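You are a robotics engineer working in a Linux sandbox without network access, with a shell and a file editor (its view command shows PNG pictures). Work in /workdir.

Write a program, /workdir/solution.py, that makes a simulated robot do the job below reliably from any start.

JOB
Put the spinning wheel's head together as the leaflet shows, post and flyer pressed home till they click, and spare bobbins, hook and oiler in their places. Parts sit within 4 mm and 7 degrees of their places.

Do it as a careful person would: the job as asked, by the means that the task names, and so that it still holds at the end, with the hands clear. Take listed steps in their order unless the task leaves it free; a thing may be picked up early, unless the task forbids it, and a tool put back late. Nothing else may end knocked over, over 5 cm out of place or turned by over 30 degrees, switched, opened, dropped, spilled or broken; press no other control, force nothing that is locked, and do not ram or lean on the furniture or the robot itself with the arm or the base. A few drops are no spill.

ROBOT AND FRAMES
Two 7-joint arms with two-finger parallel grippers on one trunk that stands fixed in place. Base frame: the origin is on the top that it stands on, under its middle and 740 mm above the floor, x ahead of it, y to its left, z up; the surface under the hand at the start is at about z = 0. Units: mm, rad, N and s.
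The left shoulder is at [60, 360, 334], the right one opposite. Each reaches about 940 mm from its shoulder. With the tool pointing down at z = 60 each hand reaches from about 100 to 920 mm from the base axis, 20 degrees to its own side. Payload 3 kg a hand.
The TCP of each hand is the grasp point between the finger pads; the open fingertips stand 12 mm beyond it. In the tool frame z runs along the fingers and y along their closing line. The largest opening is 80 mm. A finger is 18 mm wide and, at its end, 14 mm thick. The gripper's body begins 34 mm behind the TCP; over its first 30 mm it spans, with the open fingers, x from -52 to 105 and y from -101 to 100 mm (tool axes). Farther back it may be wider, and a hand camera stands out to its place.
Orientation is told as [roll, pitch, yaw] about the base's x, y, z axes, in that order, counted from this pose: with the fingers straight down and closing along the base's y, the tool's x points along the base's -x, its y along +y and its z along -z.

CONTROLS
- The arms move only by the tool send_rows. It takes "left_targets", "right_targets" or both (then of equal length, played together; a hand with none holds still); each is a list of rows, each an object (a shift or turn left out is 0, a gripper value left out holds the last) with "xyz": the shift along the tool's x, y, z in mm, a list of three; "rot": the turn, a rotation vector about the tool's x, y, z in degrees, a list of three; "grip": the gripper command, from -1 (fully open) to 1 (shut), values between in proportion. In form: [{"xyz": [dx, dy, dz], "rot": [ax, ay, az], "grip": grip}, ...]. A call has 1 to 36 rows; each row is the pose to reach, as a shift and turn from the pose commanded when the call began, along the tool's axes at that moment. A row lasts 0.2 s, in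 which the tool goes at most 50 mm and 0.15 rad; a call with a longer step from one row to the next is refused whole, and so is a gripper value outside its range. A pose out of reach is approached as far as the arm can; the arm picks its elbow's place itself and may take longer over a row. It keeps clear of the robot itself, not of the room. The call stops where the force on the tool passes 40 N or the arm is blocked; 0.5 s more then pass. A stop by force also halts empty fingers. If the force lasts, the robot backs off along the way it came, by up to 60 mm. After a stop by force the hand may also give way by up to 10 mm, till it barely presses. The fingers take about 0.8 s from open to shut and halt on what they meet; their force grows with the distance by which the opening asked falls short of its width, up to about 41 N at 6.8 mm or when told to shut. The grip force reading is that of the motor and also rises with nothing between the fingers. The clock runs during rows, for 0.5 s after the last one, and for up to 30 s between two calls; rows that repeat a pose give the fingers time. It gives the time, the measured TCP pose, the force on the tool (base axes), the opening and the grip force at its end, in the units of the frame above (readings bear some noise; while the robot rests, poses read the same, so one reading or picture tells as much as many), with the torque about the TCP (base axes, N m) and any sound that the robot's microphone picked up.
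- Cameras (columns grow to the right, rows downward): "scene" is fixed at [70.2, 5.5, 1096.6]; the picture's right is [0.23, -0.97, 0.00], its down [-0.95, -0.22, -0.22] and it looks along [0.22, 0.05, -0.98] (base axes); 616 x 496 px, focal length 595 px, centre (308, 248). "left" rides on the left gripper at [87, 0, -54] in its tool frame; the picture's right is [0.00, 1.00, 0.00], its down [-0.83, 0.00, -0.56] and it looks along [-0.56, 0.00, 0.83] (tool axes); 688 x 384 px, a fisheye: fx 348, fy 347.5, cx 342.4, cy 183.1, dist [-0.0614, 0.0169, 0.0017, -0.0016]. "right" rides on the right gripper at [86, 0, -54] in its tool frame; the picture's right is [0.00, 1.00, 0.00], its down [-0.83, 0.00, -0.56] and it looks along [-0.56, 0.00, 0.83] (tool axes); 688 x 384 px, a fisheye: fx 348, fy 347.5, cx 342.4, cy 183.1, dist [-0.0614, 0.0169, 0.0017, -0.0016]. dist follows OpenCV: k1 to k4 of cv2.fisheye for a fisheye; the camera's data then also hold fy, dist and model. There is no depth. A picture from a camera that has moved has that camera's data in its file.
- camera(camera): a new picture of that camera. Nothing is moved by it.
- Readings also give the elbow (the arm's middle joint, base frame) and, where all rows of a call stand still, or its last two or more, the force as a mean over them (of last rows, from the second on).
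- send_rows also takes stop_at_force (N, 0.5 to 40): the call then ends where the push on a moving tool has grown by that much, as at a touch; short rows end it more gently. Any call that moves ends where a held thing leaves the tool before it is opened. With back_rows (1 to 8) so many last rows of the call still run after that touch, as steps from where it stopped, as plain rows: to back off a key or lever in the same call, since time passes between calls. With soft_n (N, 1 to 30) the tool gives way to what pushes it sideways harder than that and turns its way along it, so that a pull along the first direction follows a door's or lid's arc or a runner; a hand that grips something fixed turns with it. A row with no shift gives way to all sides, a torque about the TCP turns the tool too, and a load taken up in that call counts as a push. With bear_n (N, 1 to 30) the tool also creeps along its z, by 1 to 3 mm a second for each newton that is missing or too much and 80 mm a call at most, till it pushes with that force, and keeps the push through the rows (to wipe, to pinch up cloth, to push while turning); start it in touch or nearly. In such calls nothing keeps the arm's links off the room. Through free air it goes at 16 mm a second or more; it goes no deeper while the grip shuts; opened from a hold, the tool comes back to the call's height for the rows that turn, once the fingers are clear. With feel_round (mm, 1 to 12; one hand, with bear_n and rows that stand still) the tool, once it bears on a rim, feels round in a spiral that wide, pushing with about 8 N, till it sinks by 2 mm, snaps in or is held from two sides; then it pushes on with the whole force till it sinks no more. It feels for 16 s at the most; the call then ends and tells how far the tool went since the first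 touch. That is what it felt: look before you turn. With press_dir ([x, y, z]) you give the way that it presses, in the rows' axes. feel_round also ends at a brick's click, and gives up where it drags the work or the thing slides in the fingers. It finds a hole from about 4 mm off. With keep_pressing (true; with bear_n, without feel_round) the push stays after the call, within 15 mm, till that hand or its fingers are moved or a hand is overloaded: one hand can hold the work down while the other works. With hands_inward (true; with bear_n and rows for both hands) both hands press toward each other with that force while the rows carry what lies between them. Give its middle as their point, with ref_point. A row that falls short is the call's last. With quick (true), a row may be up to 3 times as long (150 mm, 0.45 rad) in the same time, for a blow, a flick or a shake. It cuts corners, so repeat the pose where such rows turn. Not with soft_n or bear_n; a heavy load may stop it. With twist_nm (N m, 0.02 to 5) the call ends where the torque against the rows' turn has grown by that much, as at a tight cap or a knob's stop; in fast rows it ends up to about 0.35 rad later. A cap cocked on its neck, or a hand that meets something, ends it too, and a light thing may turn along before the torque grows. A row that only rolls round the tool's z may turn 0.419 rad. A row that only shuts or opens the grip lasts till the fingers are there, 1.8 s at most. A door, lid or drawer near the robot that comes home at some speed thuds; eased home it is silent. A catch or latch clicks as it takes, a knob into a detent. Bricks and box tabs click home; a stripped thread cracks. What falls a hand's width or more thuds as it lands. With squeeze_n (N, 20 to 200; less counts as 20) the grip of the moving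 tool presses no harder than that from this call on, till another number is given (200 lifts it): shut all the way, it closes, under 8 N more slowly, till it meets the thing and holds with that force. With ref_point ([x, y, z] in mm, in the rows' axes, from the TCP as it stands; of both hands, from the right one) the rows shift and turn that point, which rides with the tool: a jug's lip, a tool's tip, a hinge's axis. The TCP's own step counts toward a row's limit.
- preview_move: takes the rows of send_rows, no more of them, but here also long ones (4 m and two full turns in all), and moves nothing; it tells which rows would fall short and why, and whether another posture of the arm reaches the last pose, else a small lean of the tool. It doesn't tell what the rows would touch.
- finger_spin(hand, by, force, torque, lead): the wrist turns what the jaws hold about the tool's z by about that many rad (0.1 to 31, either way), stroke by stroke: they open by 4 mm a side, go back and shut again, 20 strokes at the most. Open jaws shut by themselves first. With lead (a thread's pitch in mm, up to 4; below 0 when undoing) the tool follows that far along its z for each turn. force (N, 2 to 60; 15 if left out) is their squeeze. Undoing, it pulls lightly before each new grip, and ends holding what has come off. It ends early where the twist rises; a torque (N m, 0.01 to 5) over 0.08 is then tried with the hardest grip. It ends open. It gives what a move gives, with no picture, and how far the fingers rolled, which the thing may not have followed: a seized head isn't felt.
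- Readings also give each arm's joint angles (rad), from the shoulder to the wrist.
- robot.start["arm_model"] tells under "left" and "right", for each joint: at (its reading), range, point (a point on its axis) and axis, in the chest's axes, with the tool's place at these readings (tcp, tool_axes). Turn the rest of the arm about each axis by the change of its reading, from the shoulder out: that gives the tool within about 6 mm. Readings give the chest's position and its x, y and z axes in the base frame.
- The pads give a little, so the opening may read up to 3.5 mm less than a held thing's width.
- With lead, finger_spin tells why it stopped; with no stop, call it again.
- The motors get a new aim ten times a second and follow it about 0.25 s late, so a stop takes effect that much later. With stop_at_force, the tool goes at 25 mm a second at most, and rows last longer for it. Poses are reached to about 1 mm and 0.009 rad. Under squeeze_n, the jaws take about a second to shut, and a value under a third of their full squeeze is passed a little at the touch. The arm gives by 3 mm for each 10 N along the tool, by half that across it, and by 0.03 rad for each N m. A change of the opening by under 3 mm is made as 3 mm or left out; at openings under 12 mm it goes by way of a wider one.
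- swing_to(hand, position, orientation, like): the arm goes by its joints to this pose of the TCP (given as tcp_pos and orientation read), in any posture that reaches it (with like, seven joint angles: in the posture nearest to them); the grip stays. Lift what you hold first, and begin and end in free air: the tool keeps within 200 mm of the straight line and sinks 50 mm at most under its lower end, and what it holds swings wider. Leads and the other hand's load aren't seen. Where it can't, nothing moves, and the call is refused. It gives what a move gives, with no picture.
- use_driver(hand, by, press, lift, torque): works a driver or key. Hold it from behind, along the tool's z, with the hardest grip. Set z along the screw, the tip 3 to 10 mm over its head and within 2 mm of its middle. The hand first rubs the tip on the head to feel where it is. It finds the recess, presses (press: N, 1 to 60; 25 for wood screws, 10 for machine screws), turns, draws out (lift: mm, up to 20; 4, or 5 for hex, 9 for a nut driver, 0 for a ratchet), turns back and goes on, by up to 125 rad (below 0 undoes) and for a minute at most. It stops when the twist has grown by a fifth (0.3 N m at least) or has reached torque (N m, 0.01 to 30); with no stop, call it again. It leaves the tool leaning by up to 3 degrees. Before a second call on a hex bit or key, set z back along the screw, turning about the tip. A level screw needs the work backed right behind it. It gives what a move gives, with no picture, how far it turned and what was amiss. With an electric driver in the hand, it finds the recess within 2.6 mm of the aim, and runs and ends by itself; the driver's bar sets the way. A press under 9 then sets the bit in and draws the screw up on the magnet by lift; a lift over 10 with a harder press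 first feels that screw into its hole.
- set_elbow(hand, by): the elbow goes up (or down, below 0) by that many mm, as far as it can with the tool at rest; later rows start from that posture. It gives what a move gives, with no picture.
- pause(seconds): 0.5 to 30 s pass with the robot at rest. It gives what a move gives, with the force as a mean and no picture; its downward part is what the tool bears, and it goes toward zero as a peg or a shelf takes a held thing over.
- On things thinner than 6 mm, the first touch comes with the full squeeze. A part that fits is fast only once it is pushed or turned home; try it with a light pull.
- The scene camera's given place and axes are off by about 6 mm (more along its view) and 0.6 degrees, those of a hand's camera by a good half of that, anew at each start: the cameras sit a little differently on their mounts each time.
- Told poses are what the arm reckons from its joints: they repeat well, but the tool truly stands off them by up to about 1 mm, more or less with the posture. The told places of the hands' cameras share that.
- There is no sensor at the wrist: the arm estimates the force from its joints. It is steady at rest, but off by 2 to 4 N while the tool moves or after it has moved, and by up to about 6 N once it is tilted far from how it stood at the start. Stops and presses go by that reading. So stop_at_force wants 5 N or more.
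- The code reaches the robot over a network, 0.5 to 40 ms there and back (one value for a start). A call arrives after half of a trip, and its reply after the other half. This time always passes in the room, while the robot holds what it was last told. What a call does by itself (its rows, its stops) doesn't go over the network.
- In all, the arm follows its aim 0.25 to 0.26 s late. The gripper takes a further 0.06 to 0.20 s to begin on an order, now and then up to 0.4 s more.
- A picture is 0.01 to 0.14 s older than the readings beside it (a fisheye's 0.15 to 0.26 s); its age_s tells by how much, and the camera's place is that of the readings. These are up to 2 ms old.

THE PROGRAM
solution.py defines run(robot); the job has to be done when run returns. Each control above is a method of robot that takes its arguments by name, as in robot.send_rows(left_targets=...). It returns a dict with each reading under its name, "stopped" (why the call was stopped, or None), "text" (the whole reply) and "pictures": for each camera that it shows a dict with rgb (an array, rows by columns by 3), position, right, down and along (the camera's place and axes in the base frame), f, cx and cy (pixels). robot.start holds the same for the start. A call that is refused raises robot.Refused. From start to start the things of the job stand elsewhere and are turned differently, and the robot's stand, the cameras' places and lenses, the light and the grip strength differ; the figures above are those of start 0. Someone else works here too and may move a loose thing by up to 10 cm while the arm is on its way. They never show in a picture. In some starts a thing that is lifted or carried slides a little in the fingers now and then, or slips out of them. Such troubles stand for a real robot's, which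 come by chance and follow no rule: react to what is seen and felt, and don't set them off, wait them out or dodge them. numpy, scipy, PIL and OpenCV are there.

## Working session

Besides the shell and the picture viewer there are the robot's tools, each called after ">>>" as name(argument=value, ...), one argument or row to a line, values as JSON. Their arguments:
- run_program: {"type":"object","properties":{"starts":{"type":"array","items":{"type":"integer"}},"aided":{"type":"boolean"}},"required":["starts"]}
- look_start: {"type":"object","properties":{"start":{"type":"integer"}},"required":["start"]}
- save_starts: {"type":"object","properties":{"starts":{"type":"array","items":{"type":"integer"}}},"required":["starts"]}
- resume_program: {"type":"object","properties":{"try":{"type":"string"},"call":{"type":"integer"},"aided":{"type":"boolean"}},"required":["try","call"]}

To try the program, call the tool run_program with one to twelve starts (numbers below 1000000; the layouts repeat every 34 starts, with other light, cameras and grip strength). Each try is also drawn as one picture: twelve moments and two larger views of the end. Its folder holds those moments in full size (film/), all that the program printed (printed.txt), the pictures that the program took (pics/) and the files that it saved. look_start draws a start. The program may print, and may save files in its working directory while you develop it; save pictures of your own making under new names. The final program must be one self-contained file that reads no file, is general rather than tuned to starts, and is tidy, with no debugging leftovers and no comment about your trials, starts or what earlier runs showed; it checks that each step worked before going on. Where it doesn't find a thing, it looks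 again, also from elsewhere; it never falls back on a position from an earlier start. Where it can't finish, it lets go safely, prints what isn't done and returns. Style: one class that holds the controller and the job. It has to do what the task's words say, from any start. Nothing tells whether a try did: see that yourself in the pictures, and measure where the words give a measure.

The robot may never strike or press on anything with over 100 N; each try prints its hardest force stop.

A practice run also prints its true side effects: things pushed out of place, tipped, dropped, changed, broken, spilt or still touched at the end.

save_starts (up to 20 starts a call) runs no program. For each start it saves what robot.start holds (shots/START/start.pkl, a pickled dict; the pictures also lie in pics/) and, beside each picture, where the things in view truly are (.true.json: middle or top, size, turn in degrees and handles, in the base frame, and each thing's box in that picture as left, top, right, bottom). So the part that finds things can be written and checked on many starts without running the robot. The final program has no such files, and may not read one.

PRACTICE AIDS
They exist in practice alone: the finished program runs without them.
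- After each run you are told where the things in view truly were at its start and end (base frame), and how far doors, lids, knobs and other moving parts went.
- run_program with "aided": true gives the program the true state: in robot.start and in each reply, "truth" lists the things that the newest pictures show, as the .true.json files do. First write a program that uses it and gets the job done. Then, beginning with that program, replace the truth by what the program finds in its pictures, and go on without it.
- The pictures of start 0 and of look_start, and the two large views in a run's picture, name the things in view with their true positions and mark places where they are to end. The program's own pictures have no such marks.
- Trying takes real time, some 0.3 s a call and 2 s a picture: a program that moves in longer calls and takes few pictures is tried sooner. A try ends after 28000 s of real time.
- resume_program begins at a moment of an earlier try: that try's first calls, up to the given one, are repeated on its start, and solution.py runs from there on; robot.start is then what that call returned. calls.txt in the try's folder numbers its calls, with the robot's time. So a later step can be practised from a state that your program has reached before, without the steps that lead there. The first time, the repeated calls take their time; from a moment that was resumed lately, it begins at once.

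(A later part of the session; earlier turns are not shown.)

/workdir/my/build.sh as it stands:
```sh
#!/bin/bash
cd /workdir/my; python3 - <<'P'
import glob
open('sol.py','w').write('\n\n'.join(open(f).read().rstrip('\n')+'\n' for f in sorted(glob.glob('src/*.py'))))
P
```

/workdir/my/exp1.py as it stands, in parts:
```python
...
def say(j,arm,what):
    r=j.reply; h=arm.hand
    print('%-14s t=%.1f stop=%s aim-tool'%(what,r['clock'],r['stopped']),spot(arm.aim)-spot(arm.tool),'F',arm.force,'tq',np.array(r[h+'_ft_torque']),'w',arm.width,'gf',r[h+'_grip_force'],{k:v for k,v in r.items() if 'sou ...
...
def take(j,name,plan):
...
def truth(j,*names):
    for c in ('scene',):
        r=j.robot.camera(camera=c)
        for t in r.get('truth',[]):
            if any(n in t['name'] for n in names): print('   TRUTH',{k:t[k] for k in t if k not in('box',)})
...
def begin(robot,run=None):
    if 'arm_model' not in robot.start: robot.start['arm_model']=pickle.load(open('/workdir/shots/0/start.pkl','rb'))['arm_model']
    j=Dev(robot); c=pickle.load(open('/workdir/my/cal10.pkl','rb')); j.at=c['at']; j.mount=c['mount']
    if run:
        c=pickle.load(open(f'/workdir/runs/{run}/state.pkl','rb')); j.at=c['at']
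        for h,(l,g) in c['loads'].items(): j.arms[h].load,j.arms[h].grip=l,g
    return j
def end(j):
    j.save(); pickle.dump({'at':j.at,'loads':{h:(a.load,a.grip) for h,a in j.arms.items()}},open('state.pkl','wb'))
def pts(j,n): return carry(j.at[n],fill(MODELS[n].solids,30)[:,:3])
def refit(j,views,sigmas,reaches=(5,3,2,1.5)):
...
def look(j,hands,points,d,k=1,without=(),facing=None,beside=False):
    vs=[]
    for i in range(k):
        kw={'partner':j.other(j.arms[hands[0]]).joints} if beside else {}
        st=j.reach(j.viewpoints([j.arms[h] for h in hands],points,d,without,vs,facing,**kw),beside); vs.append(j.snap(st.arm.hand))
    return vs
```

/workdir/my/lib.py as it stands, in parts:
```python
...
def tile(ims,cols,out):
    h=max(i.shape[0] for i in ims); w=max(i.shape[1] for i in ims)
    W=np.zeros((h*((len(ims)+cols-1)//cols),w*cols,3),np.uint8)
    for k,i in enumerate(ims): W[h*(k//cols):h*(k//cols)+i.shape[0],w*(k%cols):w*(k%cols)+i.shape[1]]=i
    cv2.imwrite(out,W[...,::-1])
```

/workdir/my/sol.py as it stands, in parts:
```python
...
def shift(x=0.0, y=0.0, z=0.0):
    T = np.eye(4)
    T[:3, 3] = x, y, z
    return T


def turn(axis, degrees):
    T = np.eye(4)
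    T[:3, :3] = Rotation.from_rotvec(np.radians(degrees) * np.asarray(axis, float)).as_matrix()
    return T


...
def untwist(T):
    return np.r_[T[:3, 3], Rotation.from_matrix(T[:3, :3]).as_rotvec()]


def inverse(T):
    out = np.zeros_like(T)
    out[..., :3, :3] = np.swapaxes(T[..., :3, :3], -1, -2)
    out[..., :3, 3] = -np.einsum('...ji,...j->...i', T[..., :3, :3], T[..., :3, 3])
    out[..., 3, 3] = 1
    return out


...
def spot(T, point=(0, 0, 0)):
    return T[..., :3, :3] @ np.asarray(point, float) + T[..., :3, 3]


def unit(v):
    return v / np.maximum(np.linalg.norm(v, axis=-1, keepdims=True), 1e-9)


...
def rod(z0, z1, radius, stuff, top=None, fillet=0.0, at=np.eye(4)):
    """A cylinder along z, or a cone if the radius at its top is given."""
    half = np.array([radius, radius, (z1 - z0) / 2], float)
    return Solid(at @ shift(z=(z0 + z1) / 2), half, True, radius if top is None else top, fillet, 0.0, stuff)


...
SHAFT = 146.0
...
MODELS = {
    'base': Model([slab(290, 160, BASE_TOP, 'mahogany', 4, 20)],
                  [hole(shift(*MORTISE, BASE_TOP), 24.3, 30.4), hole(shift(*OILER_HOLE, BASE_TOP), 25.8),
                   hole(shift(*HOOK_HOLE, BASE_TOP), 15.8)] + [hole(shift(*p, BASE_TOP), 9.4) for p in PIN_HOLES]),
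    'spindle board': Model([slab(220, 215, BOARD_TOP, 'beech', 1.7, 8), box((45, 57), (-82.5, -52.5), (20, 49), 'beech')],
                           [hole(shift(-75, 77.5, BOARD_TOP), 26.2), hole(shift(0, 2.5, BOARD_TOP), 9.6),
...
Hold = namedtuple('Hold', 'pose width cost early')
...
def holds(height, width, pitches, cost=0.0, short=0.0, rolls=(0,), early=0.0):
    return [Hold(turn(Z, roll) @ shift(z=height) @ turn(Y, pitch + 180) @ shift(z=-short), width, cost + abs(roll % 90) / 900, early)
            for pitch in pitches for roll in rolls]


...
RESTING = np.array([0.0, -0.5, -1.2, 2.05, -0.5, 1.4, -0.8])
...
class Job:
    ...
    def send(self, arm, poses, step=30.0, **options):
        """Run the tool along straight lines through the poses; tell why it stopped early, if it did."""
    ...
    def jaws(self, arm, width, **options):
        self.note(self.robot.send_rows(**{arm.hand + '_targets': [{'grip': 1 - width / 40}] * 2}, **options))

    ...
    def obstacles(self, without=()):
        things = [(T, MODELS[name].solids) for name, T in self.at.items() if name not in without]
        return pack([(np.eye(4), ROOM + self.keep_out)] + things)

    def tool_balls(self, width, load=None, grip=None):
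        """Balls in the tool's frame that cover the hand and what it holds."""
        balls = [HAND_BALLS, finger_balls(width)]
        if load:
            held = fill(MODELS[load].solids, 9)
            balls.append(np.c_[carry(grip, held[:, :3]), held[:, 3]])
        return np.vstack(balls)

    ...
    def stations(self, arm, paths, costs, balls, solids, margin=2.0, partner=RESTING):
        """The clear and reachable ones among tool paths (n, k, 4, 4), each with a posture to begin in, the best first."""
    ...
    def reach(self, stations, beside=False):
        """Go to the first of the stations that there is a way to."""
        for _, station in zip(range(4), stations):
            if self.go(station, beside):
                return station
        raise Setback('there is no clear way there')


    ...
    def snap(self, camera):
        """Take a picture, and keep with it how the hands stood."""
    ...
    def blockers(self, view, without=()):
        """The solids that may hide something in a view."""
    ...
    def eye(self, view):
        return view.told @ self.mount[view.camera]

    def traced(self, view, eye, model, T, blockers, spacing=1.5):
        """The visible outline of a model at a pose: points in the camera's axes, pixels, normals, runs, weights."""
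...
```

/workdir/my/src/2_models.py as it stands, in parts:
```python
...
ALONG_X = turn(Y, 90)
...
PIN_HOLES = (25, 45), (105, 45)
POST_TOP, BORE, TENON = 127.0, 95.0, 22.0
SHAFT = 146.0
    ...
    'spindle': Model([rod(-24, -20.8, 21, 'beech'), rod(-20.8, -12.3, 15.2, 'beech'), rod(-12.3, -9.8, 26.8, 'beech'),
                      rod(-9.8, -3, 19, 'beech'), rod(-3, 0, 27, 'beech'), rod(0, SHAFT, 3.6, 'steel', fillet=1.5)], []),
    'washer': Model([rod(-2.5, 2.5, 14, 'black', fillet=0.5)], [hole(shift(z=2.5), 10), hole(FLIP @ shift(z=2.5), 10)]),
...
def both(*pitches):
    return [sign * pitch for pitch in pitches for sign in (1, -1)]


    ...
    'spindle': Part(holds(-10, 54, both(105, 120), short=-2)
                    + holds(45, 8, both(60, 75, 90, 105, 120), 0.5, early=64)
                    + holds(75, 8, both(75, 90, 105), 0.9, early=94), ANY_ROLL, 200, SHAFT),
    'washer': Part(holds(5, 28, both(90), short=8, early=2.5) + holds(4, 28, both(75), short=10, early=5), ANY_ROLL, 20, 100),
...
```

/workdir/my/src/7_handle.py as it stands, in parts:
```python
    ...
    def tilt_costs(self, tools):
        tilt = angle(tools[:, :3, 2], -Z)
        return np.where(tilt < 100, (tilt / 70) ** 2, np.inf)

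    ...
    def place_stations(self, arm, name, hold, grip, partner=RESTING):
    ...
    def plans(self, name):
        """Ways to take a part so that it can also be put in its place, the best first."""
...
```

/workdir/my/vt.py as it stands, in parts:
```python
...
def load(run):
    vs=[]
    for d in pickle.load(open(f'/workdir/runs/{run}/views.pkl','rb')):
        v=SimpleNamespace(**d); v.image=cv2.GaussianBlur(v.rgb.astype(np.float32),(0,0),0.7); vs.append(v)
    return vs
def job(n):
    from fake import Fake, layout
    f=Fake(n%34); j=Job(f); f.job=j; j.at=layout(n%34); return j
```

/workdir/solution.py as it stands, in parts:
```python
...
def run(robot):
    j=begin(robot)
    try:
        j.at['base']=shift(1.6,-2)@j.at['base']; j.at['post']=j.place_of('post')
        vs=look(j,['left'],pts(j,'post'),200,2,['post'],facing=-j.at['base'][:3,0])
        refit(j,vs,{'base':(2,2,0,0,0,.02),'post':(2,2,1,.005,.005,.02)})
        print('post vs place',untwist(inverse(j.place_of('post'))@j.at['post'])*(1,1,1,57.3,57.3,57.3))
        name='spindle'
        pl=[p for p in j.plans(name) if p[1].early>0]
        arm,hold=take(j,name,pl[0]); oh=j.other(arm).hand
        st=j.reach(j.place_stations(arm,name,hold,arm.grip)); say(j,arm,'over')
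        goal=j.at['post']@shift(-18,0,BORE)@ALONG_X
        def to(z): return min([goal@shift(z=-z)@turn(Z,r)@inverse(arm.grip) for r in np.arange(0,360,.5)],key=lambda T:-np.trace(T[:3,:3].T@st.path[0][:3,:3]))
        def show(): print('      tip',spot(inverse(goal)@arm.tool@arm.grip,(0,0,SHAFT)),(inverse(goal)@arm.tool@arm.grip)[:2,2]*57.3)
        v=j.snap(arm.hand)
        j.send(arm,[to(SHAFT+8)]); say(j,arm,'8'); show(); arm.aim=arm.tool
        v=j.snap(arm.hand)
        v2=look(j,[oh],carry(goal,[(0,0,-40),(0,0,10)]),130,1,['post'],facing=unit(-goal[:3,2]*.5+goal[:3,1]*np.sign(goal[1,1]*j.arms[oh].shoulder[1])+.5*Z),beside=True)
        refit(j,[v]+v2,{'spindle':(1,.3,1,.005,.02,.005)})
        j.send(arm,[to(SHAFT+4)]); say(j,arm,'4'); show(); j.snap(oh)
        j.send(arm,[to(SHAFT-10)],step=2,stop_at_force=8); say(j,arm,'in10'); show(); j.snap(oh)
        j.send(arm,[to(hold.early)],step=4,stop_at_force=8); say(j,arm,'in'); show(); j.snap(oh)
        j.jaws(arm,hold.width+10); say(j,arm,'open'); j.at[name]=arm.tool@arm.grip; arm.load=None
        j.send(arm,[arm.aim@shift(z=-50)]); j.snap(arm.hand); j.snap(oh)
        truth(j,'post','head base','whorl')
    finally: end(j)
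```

```bash
cd /workdir/my; cat > sv.py <<'E'
"""sv.py run idx,idx [cols] : views with model overlays as believed at the time"""
from vt import *
run=sys.argv[1]; vs=load(run); idx=[int(i) for i in sys.argv[2].split(',')] if len(sys.argv)>2 else range(len(vs))
j=job(int(run.split('start')[1])); ims=[]
print([(i,v.camera[0],v.tag,round(v.clock)) for i,v in enumerate(vs)] if len(vs)<30 else len(vs))
for i in idx:
    v=vs[i]; j.at=dict(v.at); j.mount=v.mount
    im=np.clip(v.rgb*1.35,0,255).astype(np.uint8).copy()
    if len(sys.argv)<5:
        P=dict(j.at); P.update({l:v.tools[h]@g for h,(w,l,g) in v.holds.items() if l})
        for n,T in P.items():
            if 'board' in n or n=='leaflet': continue
            l=j.traced(v,j.eye(v),MODELS[n],T,j.blockers(v,[n]),4)
            for p in l.pixels.round().astype(int): im[p[1],p[0]]=(0,255,255)
    im=np.ascontiguousarray(im[::-1,::-1] if v.lens is not None else im); cv2.putText(im,'%d %s'%(i,v.camera),(5,15),0,.5,(255,255,255),1); ims.append(im)
tile(ims,int(sys.argv[3]) if len(sys.argv)>3 else 2,'v.png')
E
python3 sv.py 014_start0 1,2,3,4,5,6
sed -i 's/10)\]),130,1/10)]),230,1/' ../solution.py
python3 - <<'E'
s=open('/workdir/solution.py').read()
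a=s.index("        j.at['base']=shift"); b=s.index("        goal=j.at['post']")
s=s[:a]+"        name='spindle'; arm=j.arms['right']; oh='left'; hold=Hold(inverse(arm.grip),7,0,94); ref=arm.tool\n"+s[b:]
s=s.replace("begin(robot)","begin(robot,'014_start0')").replace("st.path[0][:3,:3]","ref[:3,:3]")
s=s.replace("""        v=j.snap(arm.hand)
        j.send(arm,[to(SHAFT+8)]); say(j,arm,'8'); show(); arm.aim=arm.tool
""","")
open('/workdir/solution.py','w').write(s)
E
tail -3 ../runs/014_start0/calls.txt
```

```text
[(0, 'l', '', 50), (1, 'l', '', 54), (2, 'r', 'spindle', 69), (3, 'r', 'spindle', 73), (4, 'r', 'spindle', 74), (5, 'r', 'spindle', 78), (6, 'r', 'spindle', 79)]
49 78.2 s camera
50 79.2 s send_rows
51 79.2 s camera
```

View /workdir/my/v.png

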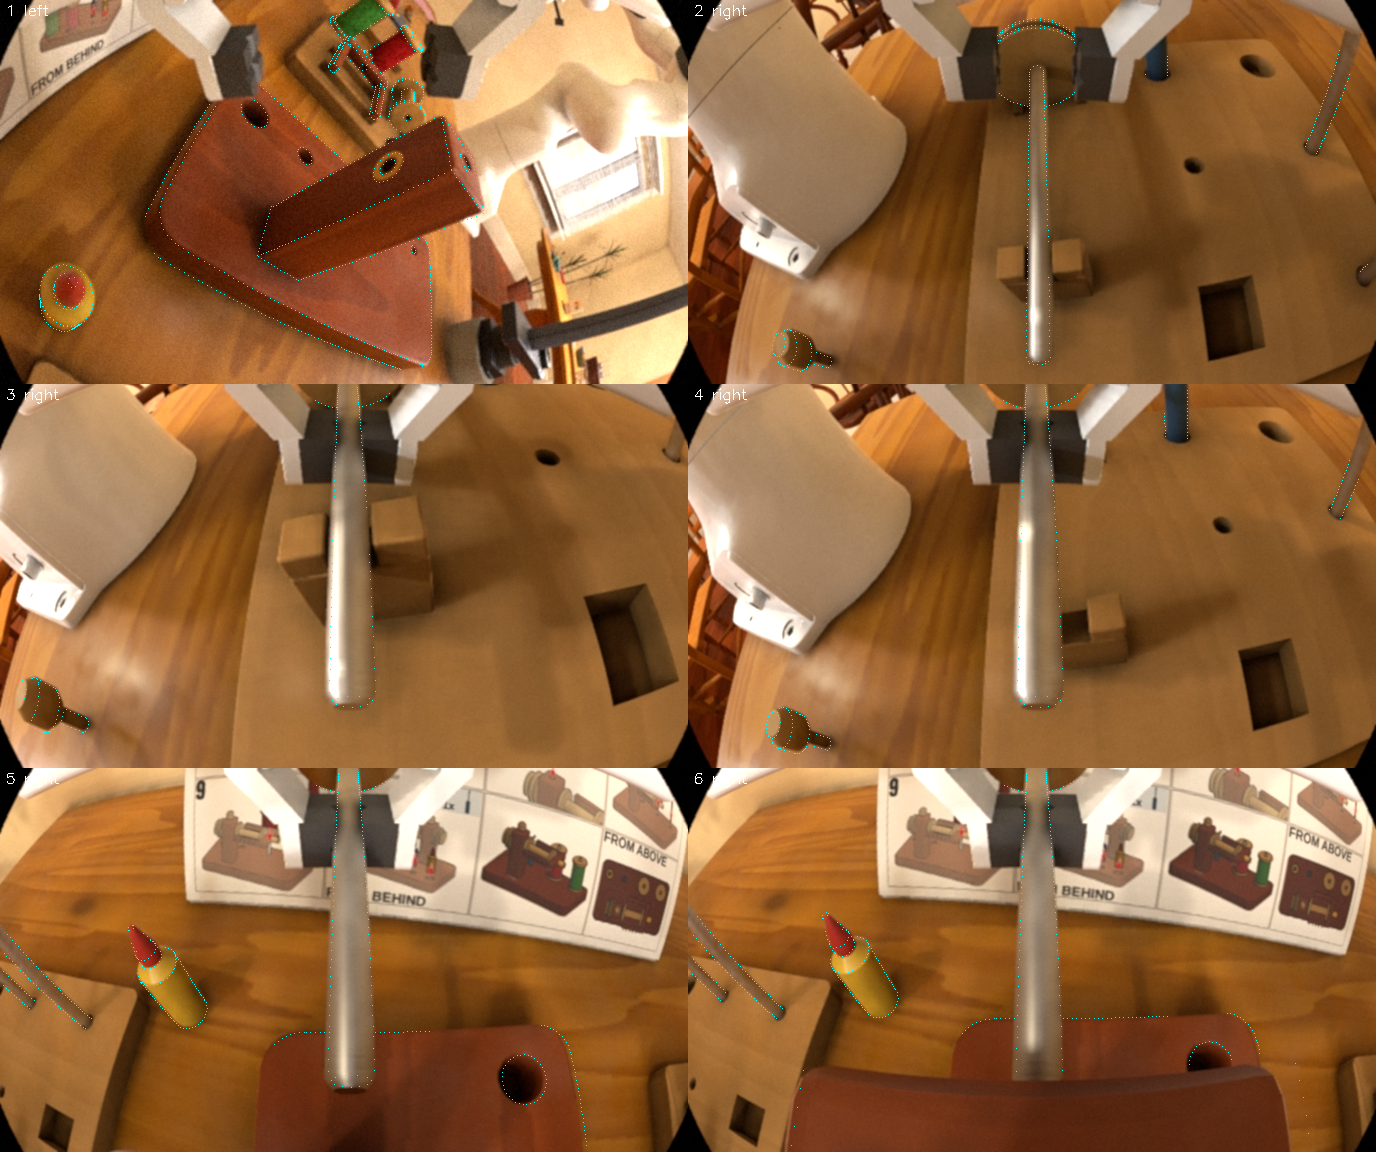

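>>> resume_program(
  try="014_start0",
  call=51,
  aided=true,
)

```text
start 0: the program ran to its end; ended at 93 s after 15 calls; force stops 0; side effects: none; picture: runs/015_start0/film.png
truly, at the start (base frame, mm): spinning head base middle [284.0, 15.0, 15.0], turned -171.0 degrees; whorl spindle middle [248.0, 305.0, 47.0], turned -10.0 degrees; leather washer middle [244.0, -182.0, 25.0], turned -177.0 degrees; empty bobbin middle [250.0, -279.0, 46.0], turned -177.0 degrees; tension knob middle [107.0, 211.0, 20.0], turned 160.0 degrees; blue threading hook middle [315.0, 383.0, 61.0], turned -88.0 degrees; yellow oiler middle [429.0, 174.0, 40.0], turned -45.0 degrees; steel bobbin pin middle [396.0, 236.0, 65.0], turned -88.0 degrees; red wool bobbin middle [320.0, -333.0, 63.0], turned -87.0 degrees; steel bobbin pin middle [393.0, 311.0, 65.0], turned -88.0 degrees; green wool bobbin middle [395.0, -330.0, 63.0], turned -87.0 degrees; bearing post middle [304.0, 533.0, 18.0], turned 176.0 degrees; wooden flyer middle [340.0, -225.0, 38.0], turned 90.0 degrees; spinning head leaflet middle [618.0, 8.0, 133.0], turned -89.0 degrees; bobbin board middle [315.0, -263.0, 18.0], turned -87.0 degrees; spindle parts board middle [316.0, 308.0, 25.0], turned -88.0 degrees
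truly, at the end (base frame, mm): spinning head base middle [285.0, 13.0, 15.0], turned -171.0 degrees; whorl spindle middle [388.0, 69.0, 124.0], turned -86.0 degrees; leather washer middle [244.0, -182.0, 25.0], turned -177.0 degrees; empty bobbin middle [250.0, -279.0, 46.0], turned -177.0 degrees; tension knob middle [107.0, 211.0, 20.0], turned 160.0 degrees; blue threading hook middle [315.0, 383.0, 61.0], turned -88.0 degrees; yellow oiler middle [429.0, 174.0, 40.0], turned -45.0 degrees; steel bobbin pin middle [396.0, 236.0, 65.0], turned -88.0 degrees; steel bobbin pin middle [393.0, 311.0, 65.0], turned -88.0 degrees; green wool bobbin middle [395.0, -330.0, 63.0], turned -87.0 degrees; bearing post middle [338.0, 62.0, 82.0], turned 9.0 degrees; wooden flyer middle [340.0, -225.0, 38.0], turned 90.0 degrees; spinning head leaflet middle [618.0, 8.0, 133.0], turned -89.0 degrees; spindle parts board middle [316.0, 308.0, 25.0], turned -88.0 degrees; bobbin board middle [315.0, -263.0, 18.0], turned -87.0 degrees
   fit spindle [ 0.432 -0.512  0.203 -0.179  0.129 -0.003] sup 0.43 n 701 [0.494 0.08  0.418 0.286 0.264 0.096]
4              t=85.0 stop=None aim-tool [-0.347 -0.315 -1.067] F [ 2.   0.  -0.4] tq [0.15 0.19 0.04] w 7.0 gf 40.7 {}
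      tip [-0.971 -0.244 -4.39 ] [0.078 0.015]
in10           t=87.3 stop=None aim-tool [-0.277 -0.085 -0.259] F [1.2 1.3 0.2] tq [0.09 0.17 0.01] w 7.0 gf 40.8 {}
      tip [-0.305 -0.026  9.712] [-0.037  0.015]
in             t=90.3 stop=None aim-tool [-0.77  -0.095 -0.233] F [0.3 1.3 0.1] tq [0.28 0.3  0.08] w 7.0 gf 40.9 {}
      tip [-0.138  0.041 51.226] [0.078 0.015]
open           t=91.6 stop=None aim-tool [-0.77  -0.095 -0.233] F [0.73 0.85 0.48] tq [0.28 0.24 0.12] w 16.8 gf 0.1 {}
   TRUTH {'name': 'spinning head base', 'centre': [285.0, 13.0, 15.0], 'size': [290.0, 160.0, 30.0], 'yaw': -171.0, 'tilt': 0, 'foot_top_z': [0.0, 30.0]}
   TRUTH {'name': 'whorl spindle', 'centre': [388.0, 69.0, 124.0], 'size': [54.0, 54.0, 170.0], 'yaw': -86.0, 'tilt': 89, 'foot_top_z': [91.0, 158.0]}
   TRUTH {'name': 'bearing post', 'centre': [338.0, 62.0, 82.0], 'size': [36.0, 40.0, 152.0], 'yaw': 9.0, 'tilt': 0, 'foot_top_z': [7.0, 158.0]}
real 40 cpu 1 {'camera': (8, 14), 'swing_to': (2, 8), 'send_rows': (5, 17)}
```

```bash
cd /workdir/my; python3 - <<'E'
p='src/2_models.py'; s=open(p).read()
s=s.replace("POST_TOP, BORE, TENON = 127.0, 95.0, 22.0","POST_TOP, BORE, TENON = 128.0, 96.0, 23.0").replace("rod(0, SHAFT, 3.6,","rod(0, SHAFT, 3.5,").replace("holds(45, 8,","holds(45, 7,").replace("holds(75, 8,","holds(75, 7,")
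open(p,'w').write(s)
p='src/7_handle.py'; s=open(p).read()
s+='''
    def push_stations(self, arm, face, way, without, partner=RESTING):
        """Stations from which shut fingertips push the middle of a face `way` mm along its z."""
        tips = np.array([turn(Z, roll) @ turn(Y, tilt) @ shift(9 * np.sign(tilt), 0, -12)
                         for roll in ANY_ROLL for tilt in both(10, 30, 50, 70, 85)])
        paths = np.stack([shift(z=45) @ face @ shift(z=-12) @ tips] + [face @ shift(z=z) @ tips for z in np.linspace(-12, way, 4)], 1)
        return self.stations(arm, paths, 0.3 * self.tilt_costs(paths[:, 0]), self.tool_balls(0), self.obstacles(without), 3, partner)
'''
open(p,'w').write(s)
E
./build.sh
cat >> exp1.py <<'E'
def nearest_roll(goal,grip,ref):
    return min([goal@turn(Z,r) for r in np.arange(0,360,.5)],key=lambda T:-np.trace((T@inverse(grip))[:3,:3].T@ref[:3,:3]))
def thread(j,name,arm,hold,z_home,lead,sig):
    st=j.reach(j.place_stations(arm,name,hold,arm.grip)); say(j,arm,'over')
    goal=nearest_roll(j.at['spindle']@shift(z=z_home),arm.grip,st.path[0]); entry=SHAFT-z_home+lead
    def to(z): return goal@shift(z=z)@inverse(arm.grip)
    def show(): print('      at',spot(inverse(goal)@arm.tool@arm.grip)-(0,0,entry),(inverse(goal)@arm.tool@arm.grip)[:2,2]*57.3)
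    j.send(arm,[to(entry+8)]); say(j,arm,'8'); show(); arm.aim=arm.tool
    v=j.snap(arm.hand); refit(j,[v],{name:sig},(3,2,1.5))
    j.send(arm,[to(entry+3)]); say(j,arm,'3'); show(); j.snap(arm.hand)
    j.send(arm,[to(entry-10)],step=2,stop_at_force=6); say(j,arm,'in10'); show(); j.snap(arm.hand); truth(j,'whorl')
    j.send(arm,[to(hold.early+.5)],step=5,stop_at_force=6); say(j,arm,'in'); show(); j.snap(arm.hand)
    j.jaws(arm,hold.width+10); say(j,arm,'open'); j.at[name]=arm.tool@arm.grip; arm.load=None
    j.send(arm,[arm.aim@shift(z=-50)]); j.snap(arm.hand)
    truth(j,'head base','whorl',name)
E
cat > ../solution.py <<'E'
import sys; sys.path.insert(0,'/workdir/my')
from exp1 import *
def run(robot):
    j=begin(robot,'015_start0')
    try:
        j.at['post']=j.at['post']@shift(z=-1)
        home=j.at['post']@shift(-18,0,BORE)@ALONG_X
        way=-spot(inverse(home)@j.at['spindle'])[2]; print('way',way)
        arm=j.arms['right']; j.jaws(arm,0)
        st=j.reach(j.push_stations(arm,home@shift(z=-24-way),way,['spindle'])); print('tool z',st.path[0][:3,2],'x',st.path[0][:3,0])
        j.send(arm,st.path[1:2]); say(j,arm,'behind'); j.snap(arm.hand)
        j.send(arm,st.path[2:],step=5,stop_at_force=6); say(j,arm,'pushed'); j.snap(arm.hand)
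        j.at['spindle']=home
        j.send(arm,[shift(*-10*home[:3,2])@arm.aim,shift(z=45)@shift(*-10*home[:3,2])@arm.aim]); truth(j,'whorl','head base')
        j.jaws(arm,80)
        vs=look(j,['left'],pts(j,'spindle')[-12:],170,2,['spindle'],facing=unit(home[:3,2]*.5+Y+.4*Z))
        refit(j,vs,{'spindle':(.6,.6,3,.02,.02,0),'post':(.5,.5,.3,.002,.002,.005)}); print('spindle',untwist(inverse(home)@j.at['spindle'])*(1,1,1,57.3,57.3,57.3))
        arm,hold=take(j,'washer',j.plans('washer')[0])
        thread(j,'washer',arm,hold,38.5,2.5,(1,.3,1,.005,.05,.005))
        arm,hold=take(j,'empty bobbin',j.plans('empty bobbin')[0])
        thread(j,'empty bobbin',arm,hold,83.5,42.5,(1,.3,1,.005,.02,.005))
    finally: end(j)
E
tail -1 ../runs/015_start0/calls.txt
```

```text
66 92.8 s camera
```

>>> resume_program(
  try="015_start0",
  call=66,
  aided=true,
)

```text
start 0: the program ran to its end; ended at 182 s after 70 calls; force stops 0; side effects: none; picture: runs/016_start0/film.png
truly, at the start (base frame, mm): spinning head base middle [284.0, 15.0, 15.0], turned -171.0 degrees; whorl spindle middle [248.0, 305.0, 47.0], turned -10.0 degrees; leather washer middle [244.0, -182.0, 25.0], turned -177.0 degrees; empty bobbin middle [250.0, -279.0, 46.0], turned -177.0 degrees; tension knob middle [107.0, 211.0, 20.0], turned 160.0 degrees; blue threading hook middle [315.0, 383.0, 61.0], turned -88.0 degrees; yellow oiler middle [429.0, 174.0, 40.0], turned -45.0 degrees; steel bobbin pin middle [396.0, 236.0, 65.0], turned -88.0 degrees; red wool bobbin middle [320.0, -333.0, 63.0], turned -87.0 degrees; steel bobbin pin middle [393.0, 311.0, 65.0], turned -88.0 degrees; green wool bobbin middle [395.0, -330.0, 63.0], turned -87.0 degrees; bearing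 post middle [304.0, 533.0, 18.0], turned 176.0 degrees; wooden flyer middle [340.0, -225.0, 38.0], turned 90.0 degrees; spinning head leaflet middle [618.0, 8.0, 133.0], turned -89.0 degrees; bobbin board middle [315.0, -263.0, 18.0], turned -87.0 degrees; spindle parts board middle [316.0, 308.0, 25.0], turned -88.0 degrees
truly, at the end (base frame, mm): spinning head base middle [285.0, 13.0, 15.0], turned -171.0 degrees; whorl spindle middle [322.0, 59.0, 125.0], turned -81.0 degrees; empty bobbin middle [273.0, 52.0, 124.0], turned 99.0 degrees; tension knob middle [107.0, 211.0, 20.0], turned 160.0 degrees; blue threading hook middle [315.0, 383.0, 61.0], turned -88.0 degrees; yellow oiler middle [429.0, 174.0, 40.0], turned -45.0 degrees; steel bobbin pin middle [396.0, 236.0, 65.0], turned -88.0 degrees; red wool bobbin middle [320.0, -333.0, 63.0], turned -87.0 degrees; steel bobbin pin middle [393.0, 311.0, 65.0], turned -88.0 degrees; green wool bobbin middle [395.0, -330.0, 63.0], turned -87.0 degrees; bearing post middle [338.0, 62.0, 82.0], turned 9.0 degrees; wooden flyer middle [340.0, -225.0, 38.0], turned 90.0 degrees; spindle parts board middle [316.0, 308.0, 25.0], turned -88.0 degrees; bobbin board middle [315.0, -263.0, 18.0], turned -87.0 degrees; spinning head leaflet middle [618.0, 8.0, 133.0], turned -89.0 degrees; blue chime base middle [314.0, -850.0, 19.0], turned -90.0 degrees
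foot_top_z': [93.0, 157.0]}
   TRUTH {'name': 'leather washer', 'centre': [311.0, 57.0, 124.0], 'size': [28.0, 28.0, 5.0], 'yaw': 99.0, 'tilt': 90, 'foot_top_z': [106.0, 142.0]}
== take empty bobbin left 1.7 hold [0. 0. 0.] [1. 0. 0.] [ 0.  0. -1.] 20.6
near           t=163.1 stop=None aim-tool [ 0.144 -0.23   0.089] F [1.6 0.1 1.3] tq [0.04 0.14 0.14] w 35.0 gf 0.1 {}
at             t=164.4 stop=None aim-tool [-0.234 -0.216 -0.2  ] F [1.  0.3 0. ] tq [-0.03  0.    0.07] w 35.0 gf 0.1 {}
shut           t=165.6 stop=None aim-tool [-0.234 -0.216 -0.   ] F [0.99 0.34 0.14] tq [-0.03 -0.01  0.07] w 18.9 gf 41.0 {}
lifted         t=166.7 stop=None aim-tool [-0.334 -0.216 -0.1  ] F [-0.3 -0.1 -0.2] tq [ 0.15  0.01 -0.02] w 18.9 gf 41.2 {}
over           t=171.1 stop=None aim-tool [0. 0. 0.] F [-0.7 -0.1  0.9] tq [ 0.04 -0.1   0.02] w 18.5 gf 40.5 {}
8              t=172.0 stop=None aim-tool [-0.108 -0.508 -0.044] F [-0.4 -0.8  0.7] tq [ 0.13 -0.05 -0.15] w 18.5 gf 40.7 {}
      at [ 0.205 -0.443  7.818] [-0.052 -0.022]
   fit empty bobbin [ 1.022  0.144 -0.027 -0.071  1.348  0.004] sup 0.29 n 583 [0.218 0.076 0.294 0.286 0.347 0.129]
3              t=173.0 stop=None aim-tool [-0.101  0.358  0.473] F [-0.5  1.   0.7] tq [-0.07  0.1  -0.2 ] w 18.5 gf 41.3 {}
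      at [0.224 0.551 2.947] [0.166 0.049]
in10           t=175.1 stop=None aim-tool [-0.048  0.507  0.069] F [-0.9 -0.7  1.1] tq [ 0.04 -0.05 -0.02] w 18.5 gf 40.9 {}
      at [-0.195  0.47  -9.973] [-0.035  0.397]
   TRUTH {'name': 'whorl spindle', 'centre': [296.0, 56.0, 125.0], 'size': [54.0, 54.0, 170.0], 'yaw': -83.0, 'tilt': 90, 'foot_top_z': [93.0, 157.0]}
in             t=179.7 stop=None aim-tool [-0.219 -0.028 -0.889] F [-1.  -0.3  0.6] tq [-0.21 -0.06 -0.11] w 18.5 gf 41.0 {}
      at [  -0.773   -0.447 -104.715] [0.023 0.298]
open           t=180.8 stop=None aim-tool [-0.219  0.072  0.411] F [-1.28 -0.25  1.36] tq [-0.04  0.   -0.02] w 30.4 gf 0.1 {}
   TRUTH {'name': 'spinning head base', 'centre': [285.0, 13.0, 15.0], 'size': [290.0, 160.0, 30.0], 'yaw': -171.0, 'tilt': 0, 'foot_top_z': [0.0, 30.0]}
   TRUTH {'name': 'whorl spindle', 'centre': [322.0, 59.0, 125.0], 'size': [54.0, 54.0, 170.0], 'yaw': -81.0, 'tilt': 90, 'foot_top_z': [93.0, 157.0]}
   TRUTH {'name': 'empty bobbin', 'centre': [273.0, 52.0, 124.0], 'size': [52.0, 52.0, 85.0], 'yaw': 99.0, 'tilt': 90, 'foot_top_z': [91.0, 158.0]}
real 192 cpu 5 {'send_rows': (27, 85), 'swing_to': (16, 61), 'camera': (25, 43), 'preview_move': (2, 1)}
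```

```bash
cd /workdir/my; head -32 ../runs/016_start0/printed.txt | cut -c1-260; python3 sv.py 016_start0 0,3,6,7,9,11,13,20 2
```

```text
way 94.77431989654934
tool z [-0.087 -0.012 -0.996] x [-0.984 -0.155  0.088]
behind         t=101.9 stop=None aim-tool [-0.402  0.355 -0.137] F [-0.5 -0.2  1.7] tq [ 0.07 -0.01  0.17] w 0.0 gf 32.0 {}
pushed         t=107.4 stop=None aim-tool [-0.486  0.706 -0.373] F [ 0.9 -0.1  0.4] tq [0.13 0.11 0.04] w 0.0 gf 31.8 {}
   TRUTH {'name': 'spinning head base', 'centre': [285.0, 13.0, 15.0], 'size': [290.0, 160.0, 30.0], 'yaw': -171.0, 'tilt': 0, 'foot_top_z': [0.0, 30.0]}
   TRUTH {'name': 'whorl spindle', 'centre': [296.0, 55.0, 125.0], 'size': [54.0, 54.0, 170.0], 'yaw': -82.0, 'tilt': 90, 'foot_top_z': [93.0, 157.0]}
   fit spindle [ 0.099 -0.056  1.041  0.296 -0.424 -0.   ] sup 0.64 n 747 [0.488 0.285 0.656 0.155 0.342 0.   ]
   fit post [ 0.049 -0.095 -0.041  0.013  0.011  0.001] sup 0.39 n 615 [0.377 0.292 0.259 0.101 0.108 0.269]
spindle [ 0.099 -0.056  1.041  0.296 -0.424 -0.   ]
== take washer left 1.9 hold [9.659 0.    6.588] [-0.966  0.    -0.259] [-0.259  0.     0.966] 28
near           t=133.9 stop=None aim-tool [0.602 0.056 0.748] F [0.5 0.3 2.6] tq [0.14 0.1  0.11] w 42.0 gf 0.0 {}
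at             t=135.2 stop=None aim-tool [-0.084  0.134  0.559] F [ 0.7 -1.   3.1] tq [0.13 0.14 0.14] w 42.0 gf 0.2 {}
shut           t=136.9 stop=None aim-tool [-0.084  0.234  0.359] F [ 0.5  -0.04  1.94] tq [0.04 0.16 0.11] w 26.9 gf 17.9 {}
lifted         t=138.1 stop=None aim-tool [-0.484 -0.066 -0.841] F [ 1.2  0.6 -0.3] tq [ 0.09  0.2  -0.05] w 26.9 gf 17.8 {}
REFUSED it found no way there; nothing moved left [0.88, 0.641, 0.412, 1.878, -0.38, 0.96, -3.159] [0.834, 0.083, 0.47, 2.537, -0.403, 1.067, 1.689] [-0.021, -0.475, -1.187, 2.054, -0.48, 1.389, -0.812] [ 85.165  75.2    68.497  65.671  67.135  72.999  83.054 
left hand would fall short: row 1 (row 1: joint 2, 7 at its end (1 is at the shoulder); short by 43.0 mm and 0.297 rad; another posture of the arm reaches the last pose)
REFUSED it found no way there; nothing moved left [0.88, 0.641, 0.412, 1.878, -0.38, 0.96, -3.159] [0.863, 0.271, 0.471, 2.345, -0.425, 1.371, 1.68] [-0.021, -0.475, -1.187, 2.054, -0.48, 1.389, -0.812] [85.165 75.728 67.932 62.245 59.13  58.973 62.013 68.299 
left hand would fall short: row 1 (row 1: joint 2, 7 at its end (1 is at the shoulder); short by 42.0 mm and 0.297 rad; another posture of the arm reaches the last pose)
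over           t=145.3 stop=None aim-tool [0. 0. 0.] F [-0.9 -0.8  1.8] tq [ 0.24  0.07 -0.01] w 26.9 gf 17.7 {}
8              t=146.2 stop=None aim-tool [-0.323  0.424  0.014] F [-0.2  0.9  0.6] tq [ 0.07  0.13 -0.1 ] w 26.9 gf 17.4 {}
      at [ 0.152 -0.472  7.683] [-0.359  0.133]
   fit washer [ 0.742  0.175 -0.34   0.027  0.074 -0.024] sup 0.68 n 294 [0.568 0.099 0.253 0.282 1.532 0.284]
3              t=147.2 stop=None aim-tool [-0.339  0.353  0.308] F [-1.8  0.5  0.5] tq [ 0.   -0.04 -0.14] w 26.9 gf 18.2 {}
      at [-0.216 -0.487  2.748] [0.212 0.24 ]
in10           t=149.3 stop=None aim-tool [ 0.314 -0.499  0.004] F [-1.8 -0.4  0.4] tq [ 0.15 -0.13 -0.05] w 26.9 gf 17.7 {}
      at [-0.173  0.505 -9.73 ] [0.227 0.185]
   TRUTH {'name': 'whorl spindle', 'centre': [296.0, 55.0, 125.0], 'size': [54.0, 54.0, 170.0], 'yaw': -83.0, 'tilt': 90, 'foot_top_z': [93.0, 157.0]}
in             t=154.7 stop=None aim-tool [0.743 0.066 0.646] F [-0.6 -0.6  0.2] tq [ 0.28  0.09 -0.01] w 26.9 gf 18.1 {}
      at [  -0.667   -0.147 -103.728] [0.212 0.24 ]
open           t=155.8 stop=None aim-tool [0.743 0.066 0.646] F [-0.45 -0.66  0.02] tq [0.3  0.06 0.  ] w 38.1 gf 0.0 {}
   TRUTH {'name': 'spinning head base', 'centre': [285.0, 13.0, 15.0], 'size': [290.0, 160.0, 30.0], 'yaw': -171.0, 'tilt': 0, 'foot_top_z': [0.0, 30.0]}
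   TRUTH {'name': 'whorl spindle', 'centre': [296.0, 55.0, 125.0], 'size': [54.0, 54.0, 170.0], 'yaw': -81.0, 'tilt': 90, 'foot_top_z': [93.0, 157.0]}
[(0, 'r', '', 102), (1, 'r', '', 107), (2, 'l', '', 121), (3, 'l', '', 124), (4, 'l', 'washer', 133), (5, 'l', 'washer', 137), (6, 'l', 'washer', 138), (7, 'l', 'washer', 146), (8, 'l', 'washer', 147), (9, 'l', 'washer', 149), (10, 'l', 'washer', 155), (11, 'l', 'washer', 158), (12, 'l', 'empty bobbin', 162), (13, 'l', 'empty bobbin', 166), (14, 'l', 'empty bobbin', 167), (15, 'l', 'empty bobbin', 172), (16, 'l', 'empty bobbin', 173), (17, 'l', 'empty bobbin', 175), (18, 'l', 'empty bobbin', 180), (19, 'l', 'empty bobbin', 182)]Traceback (most recent call last):
  File "/workdir/my/sv.py", line 7, in <module>
    v=vs[i]; j.at=dict(v.at); j.mount=v.mount
      ~~^^^
IndexError: list index out of range
```

View /workdir/my/v.png

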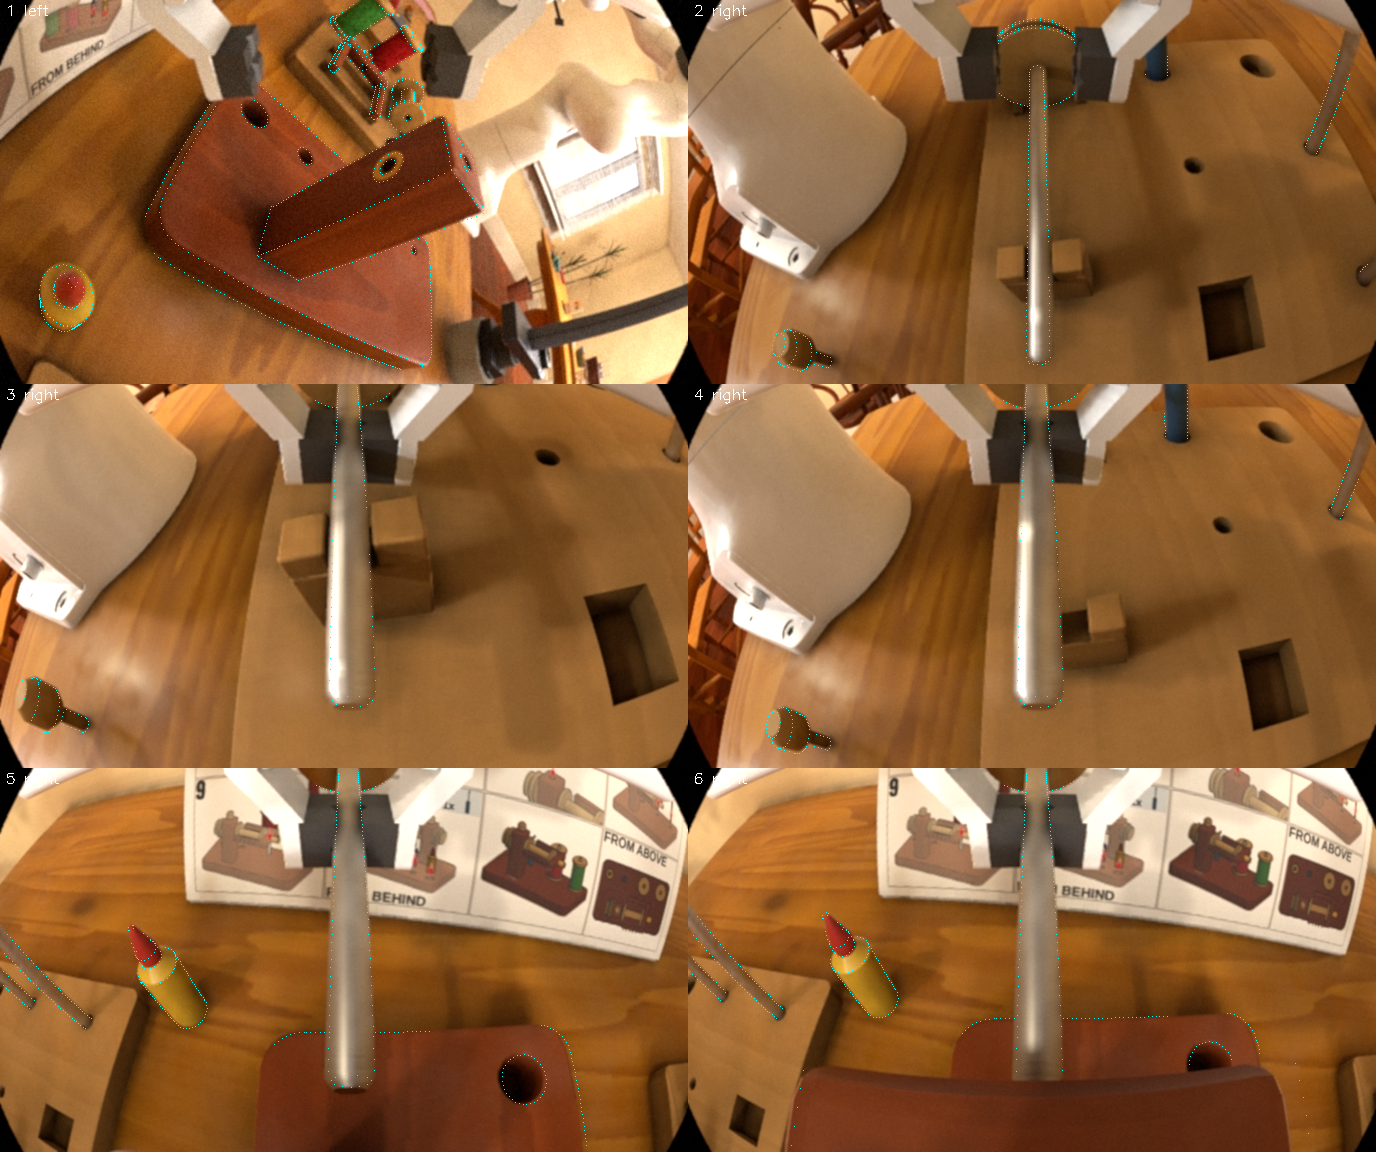

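```bash
cd /workdir/my; python3 sv.py 016_start0 3,7,11,14,15,19 2 >/dev/null
```

```text
(no output)
```

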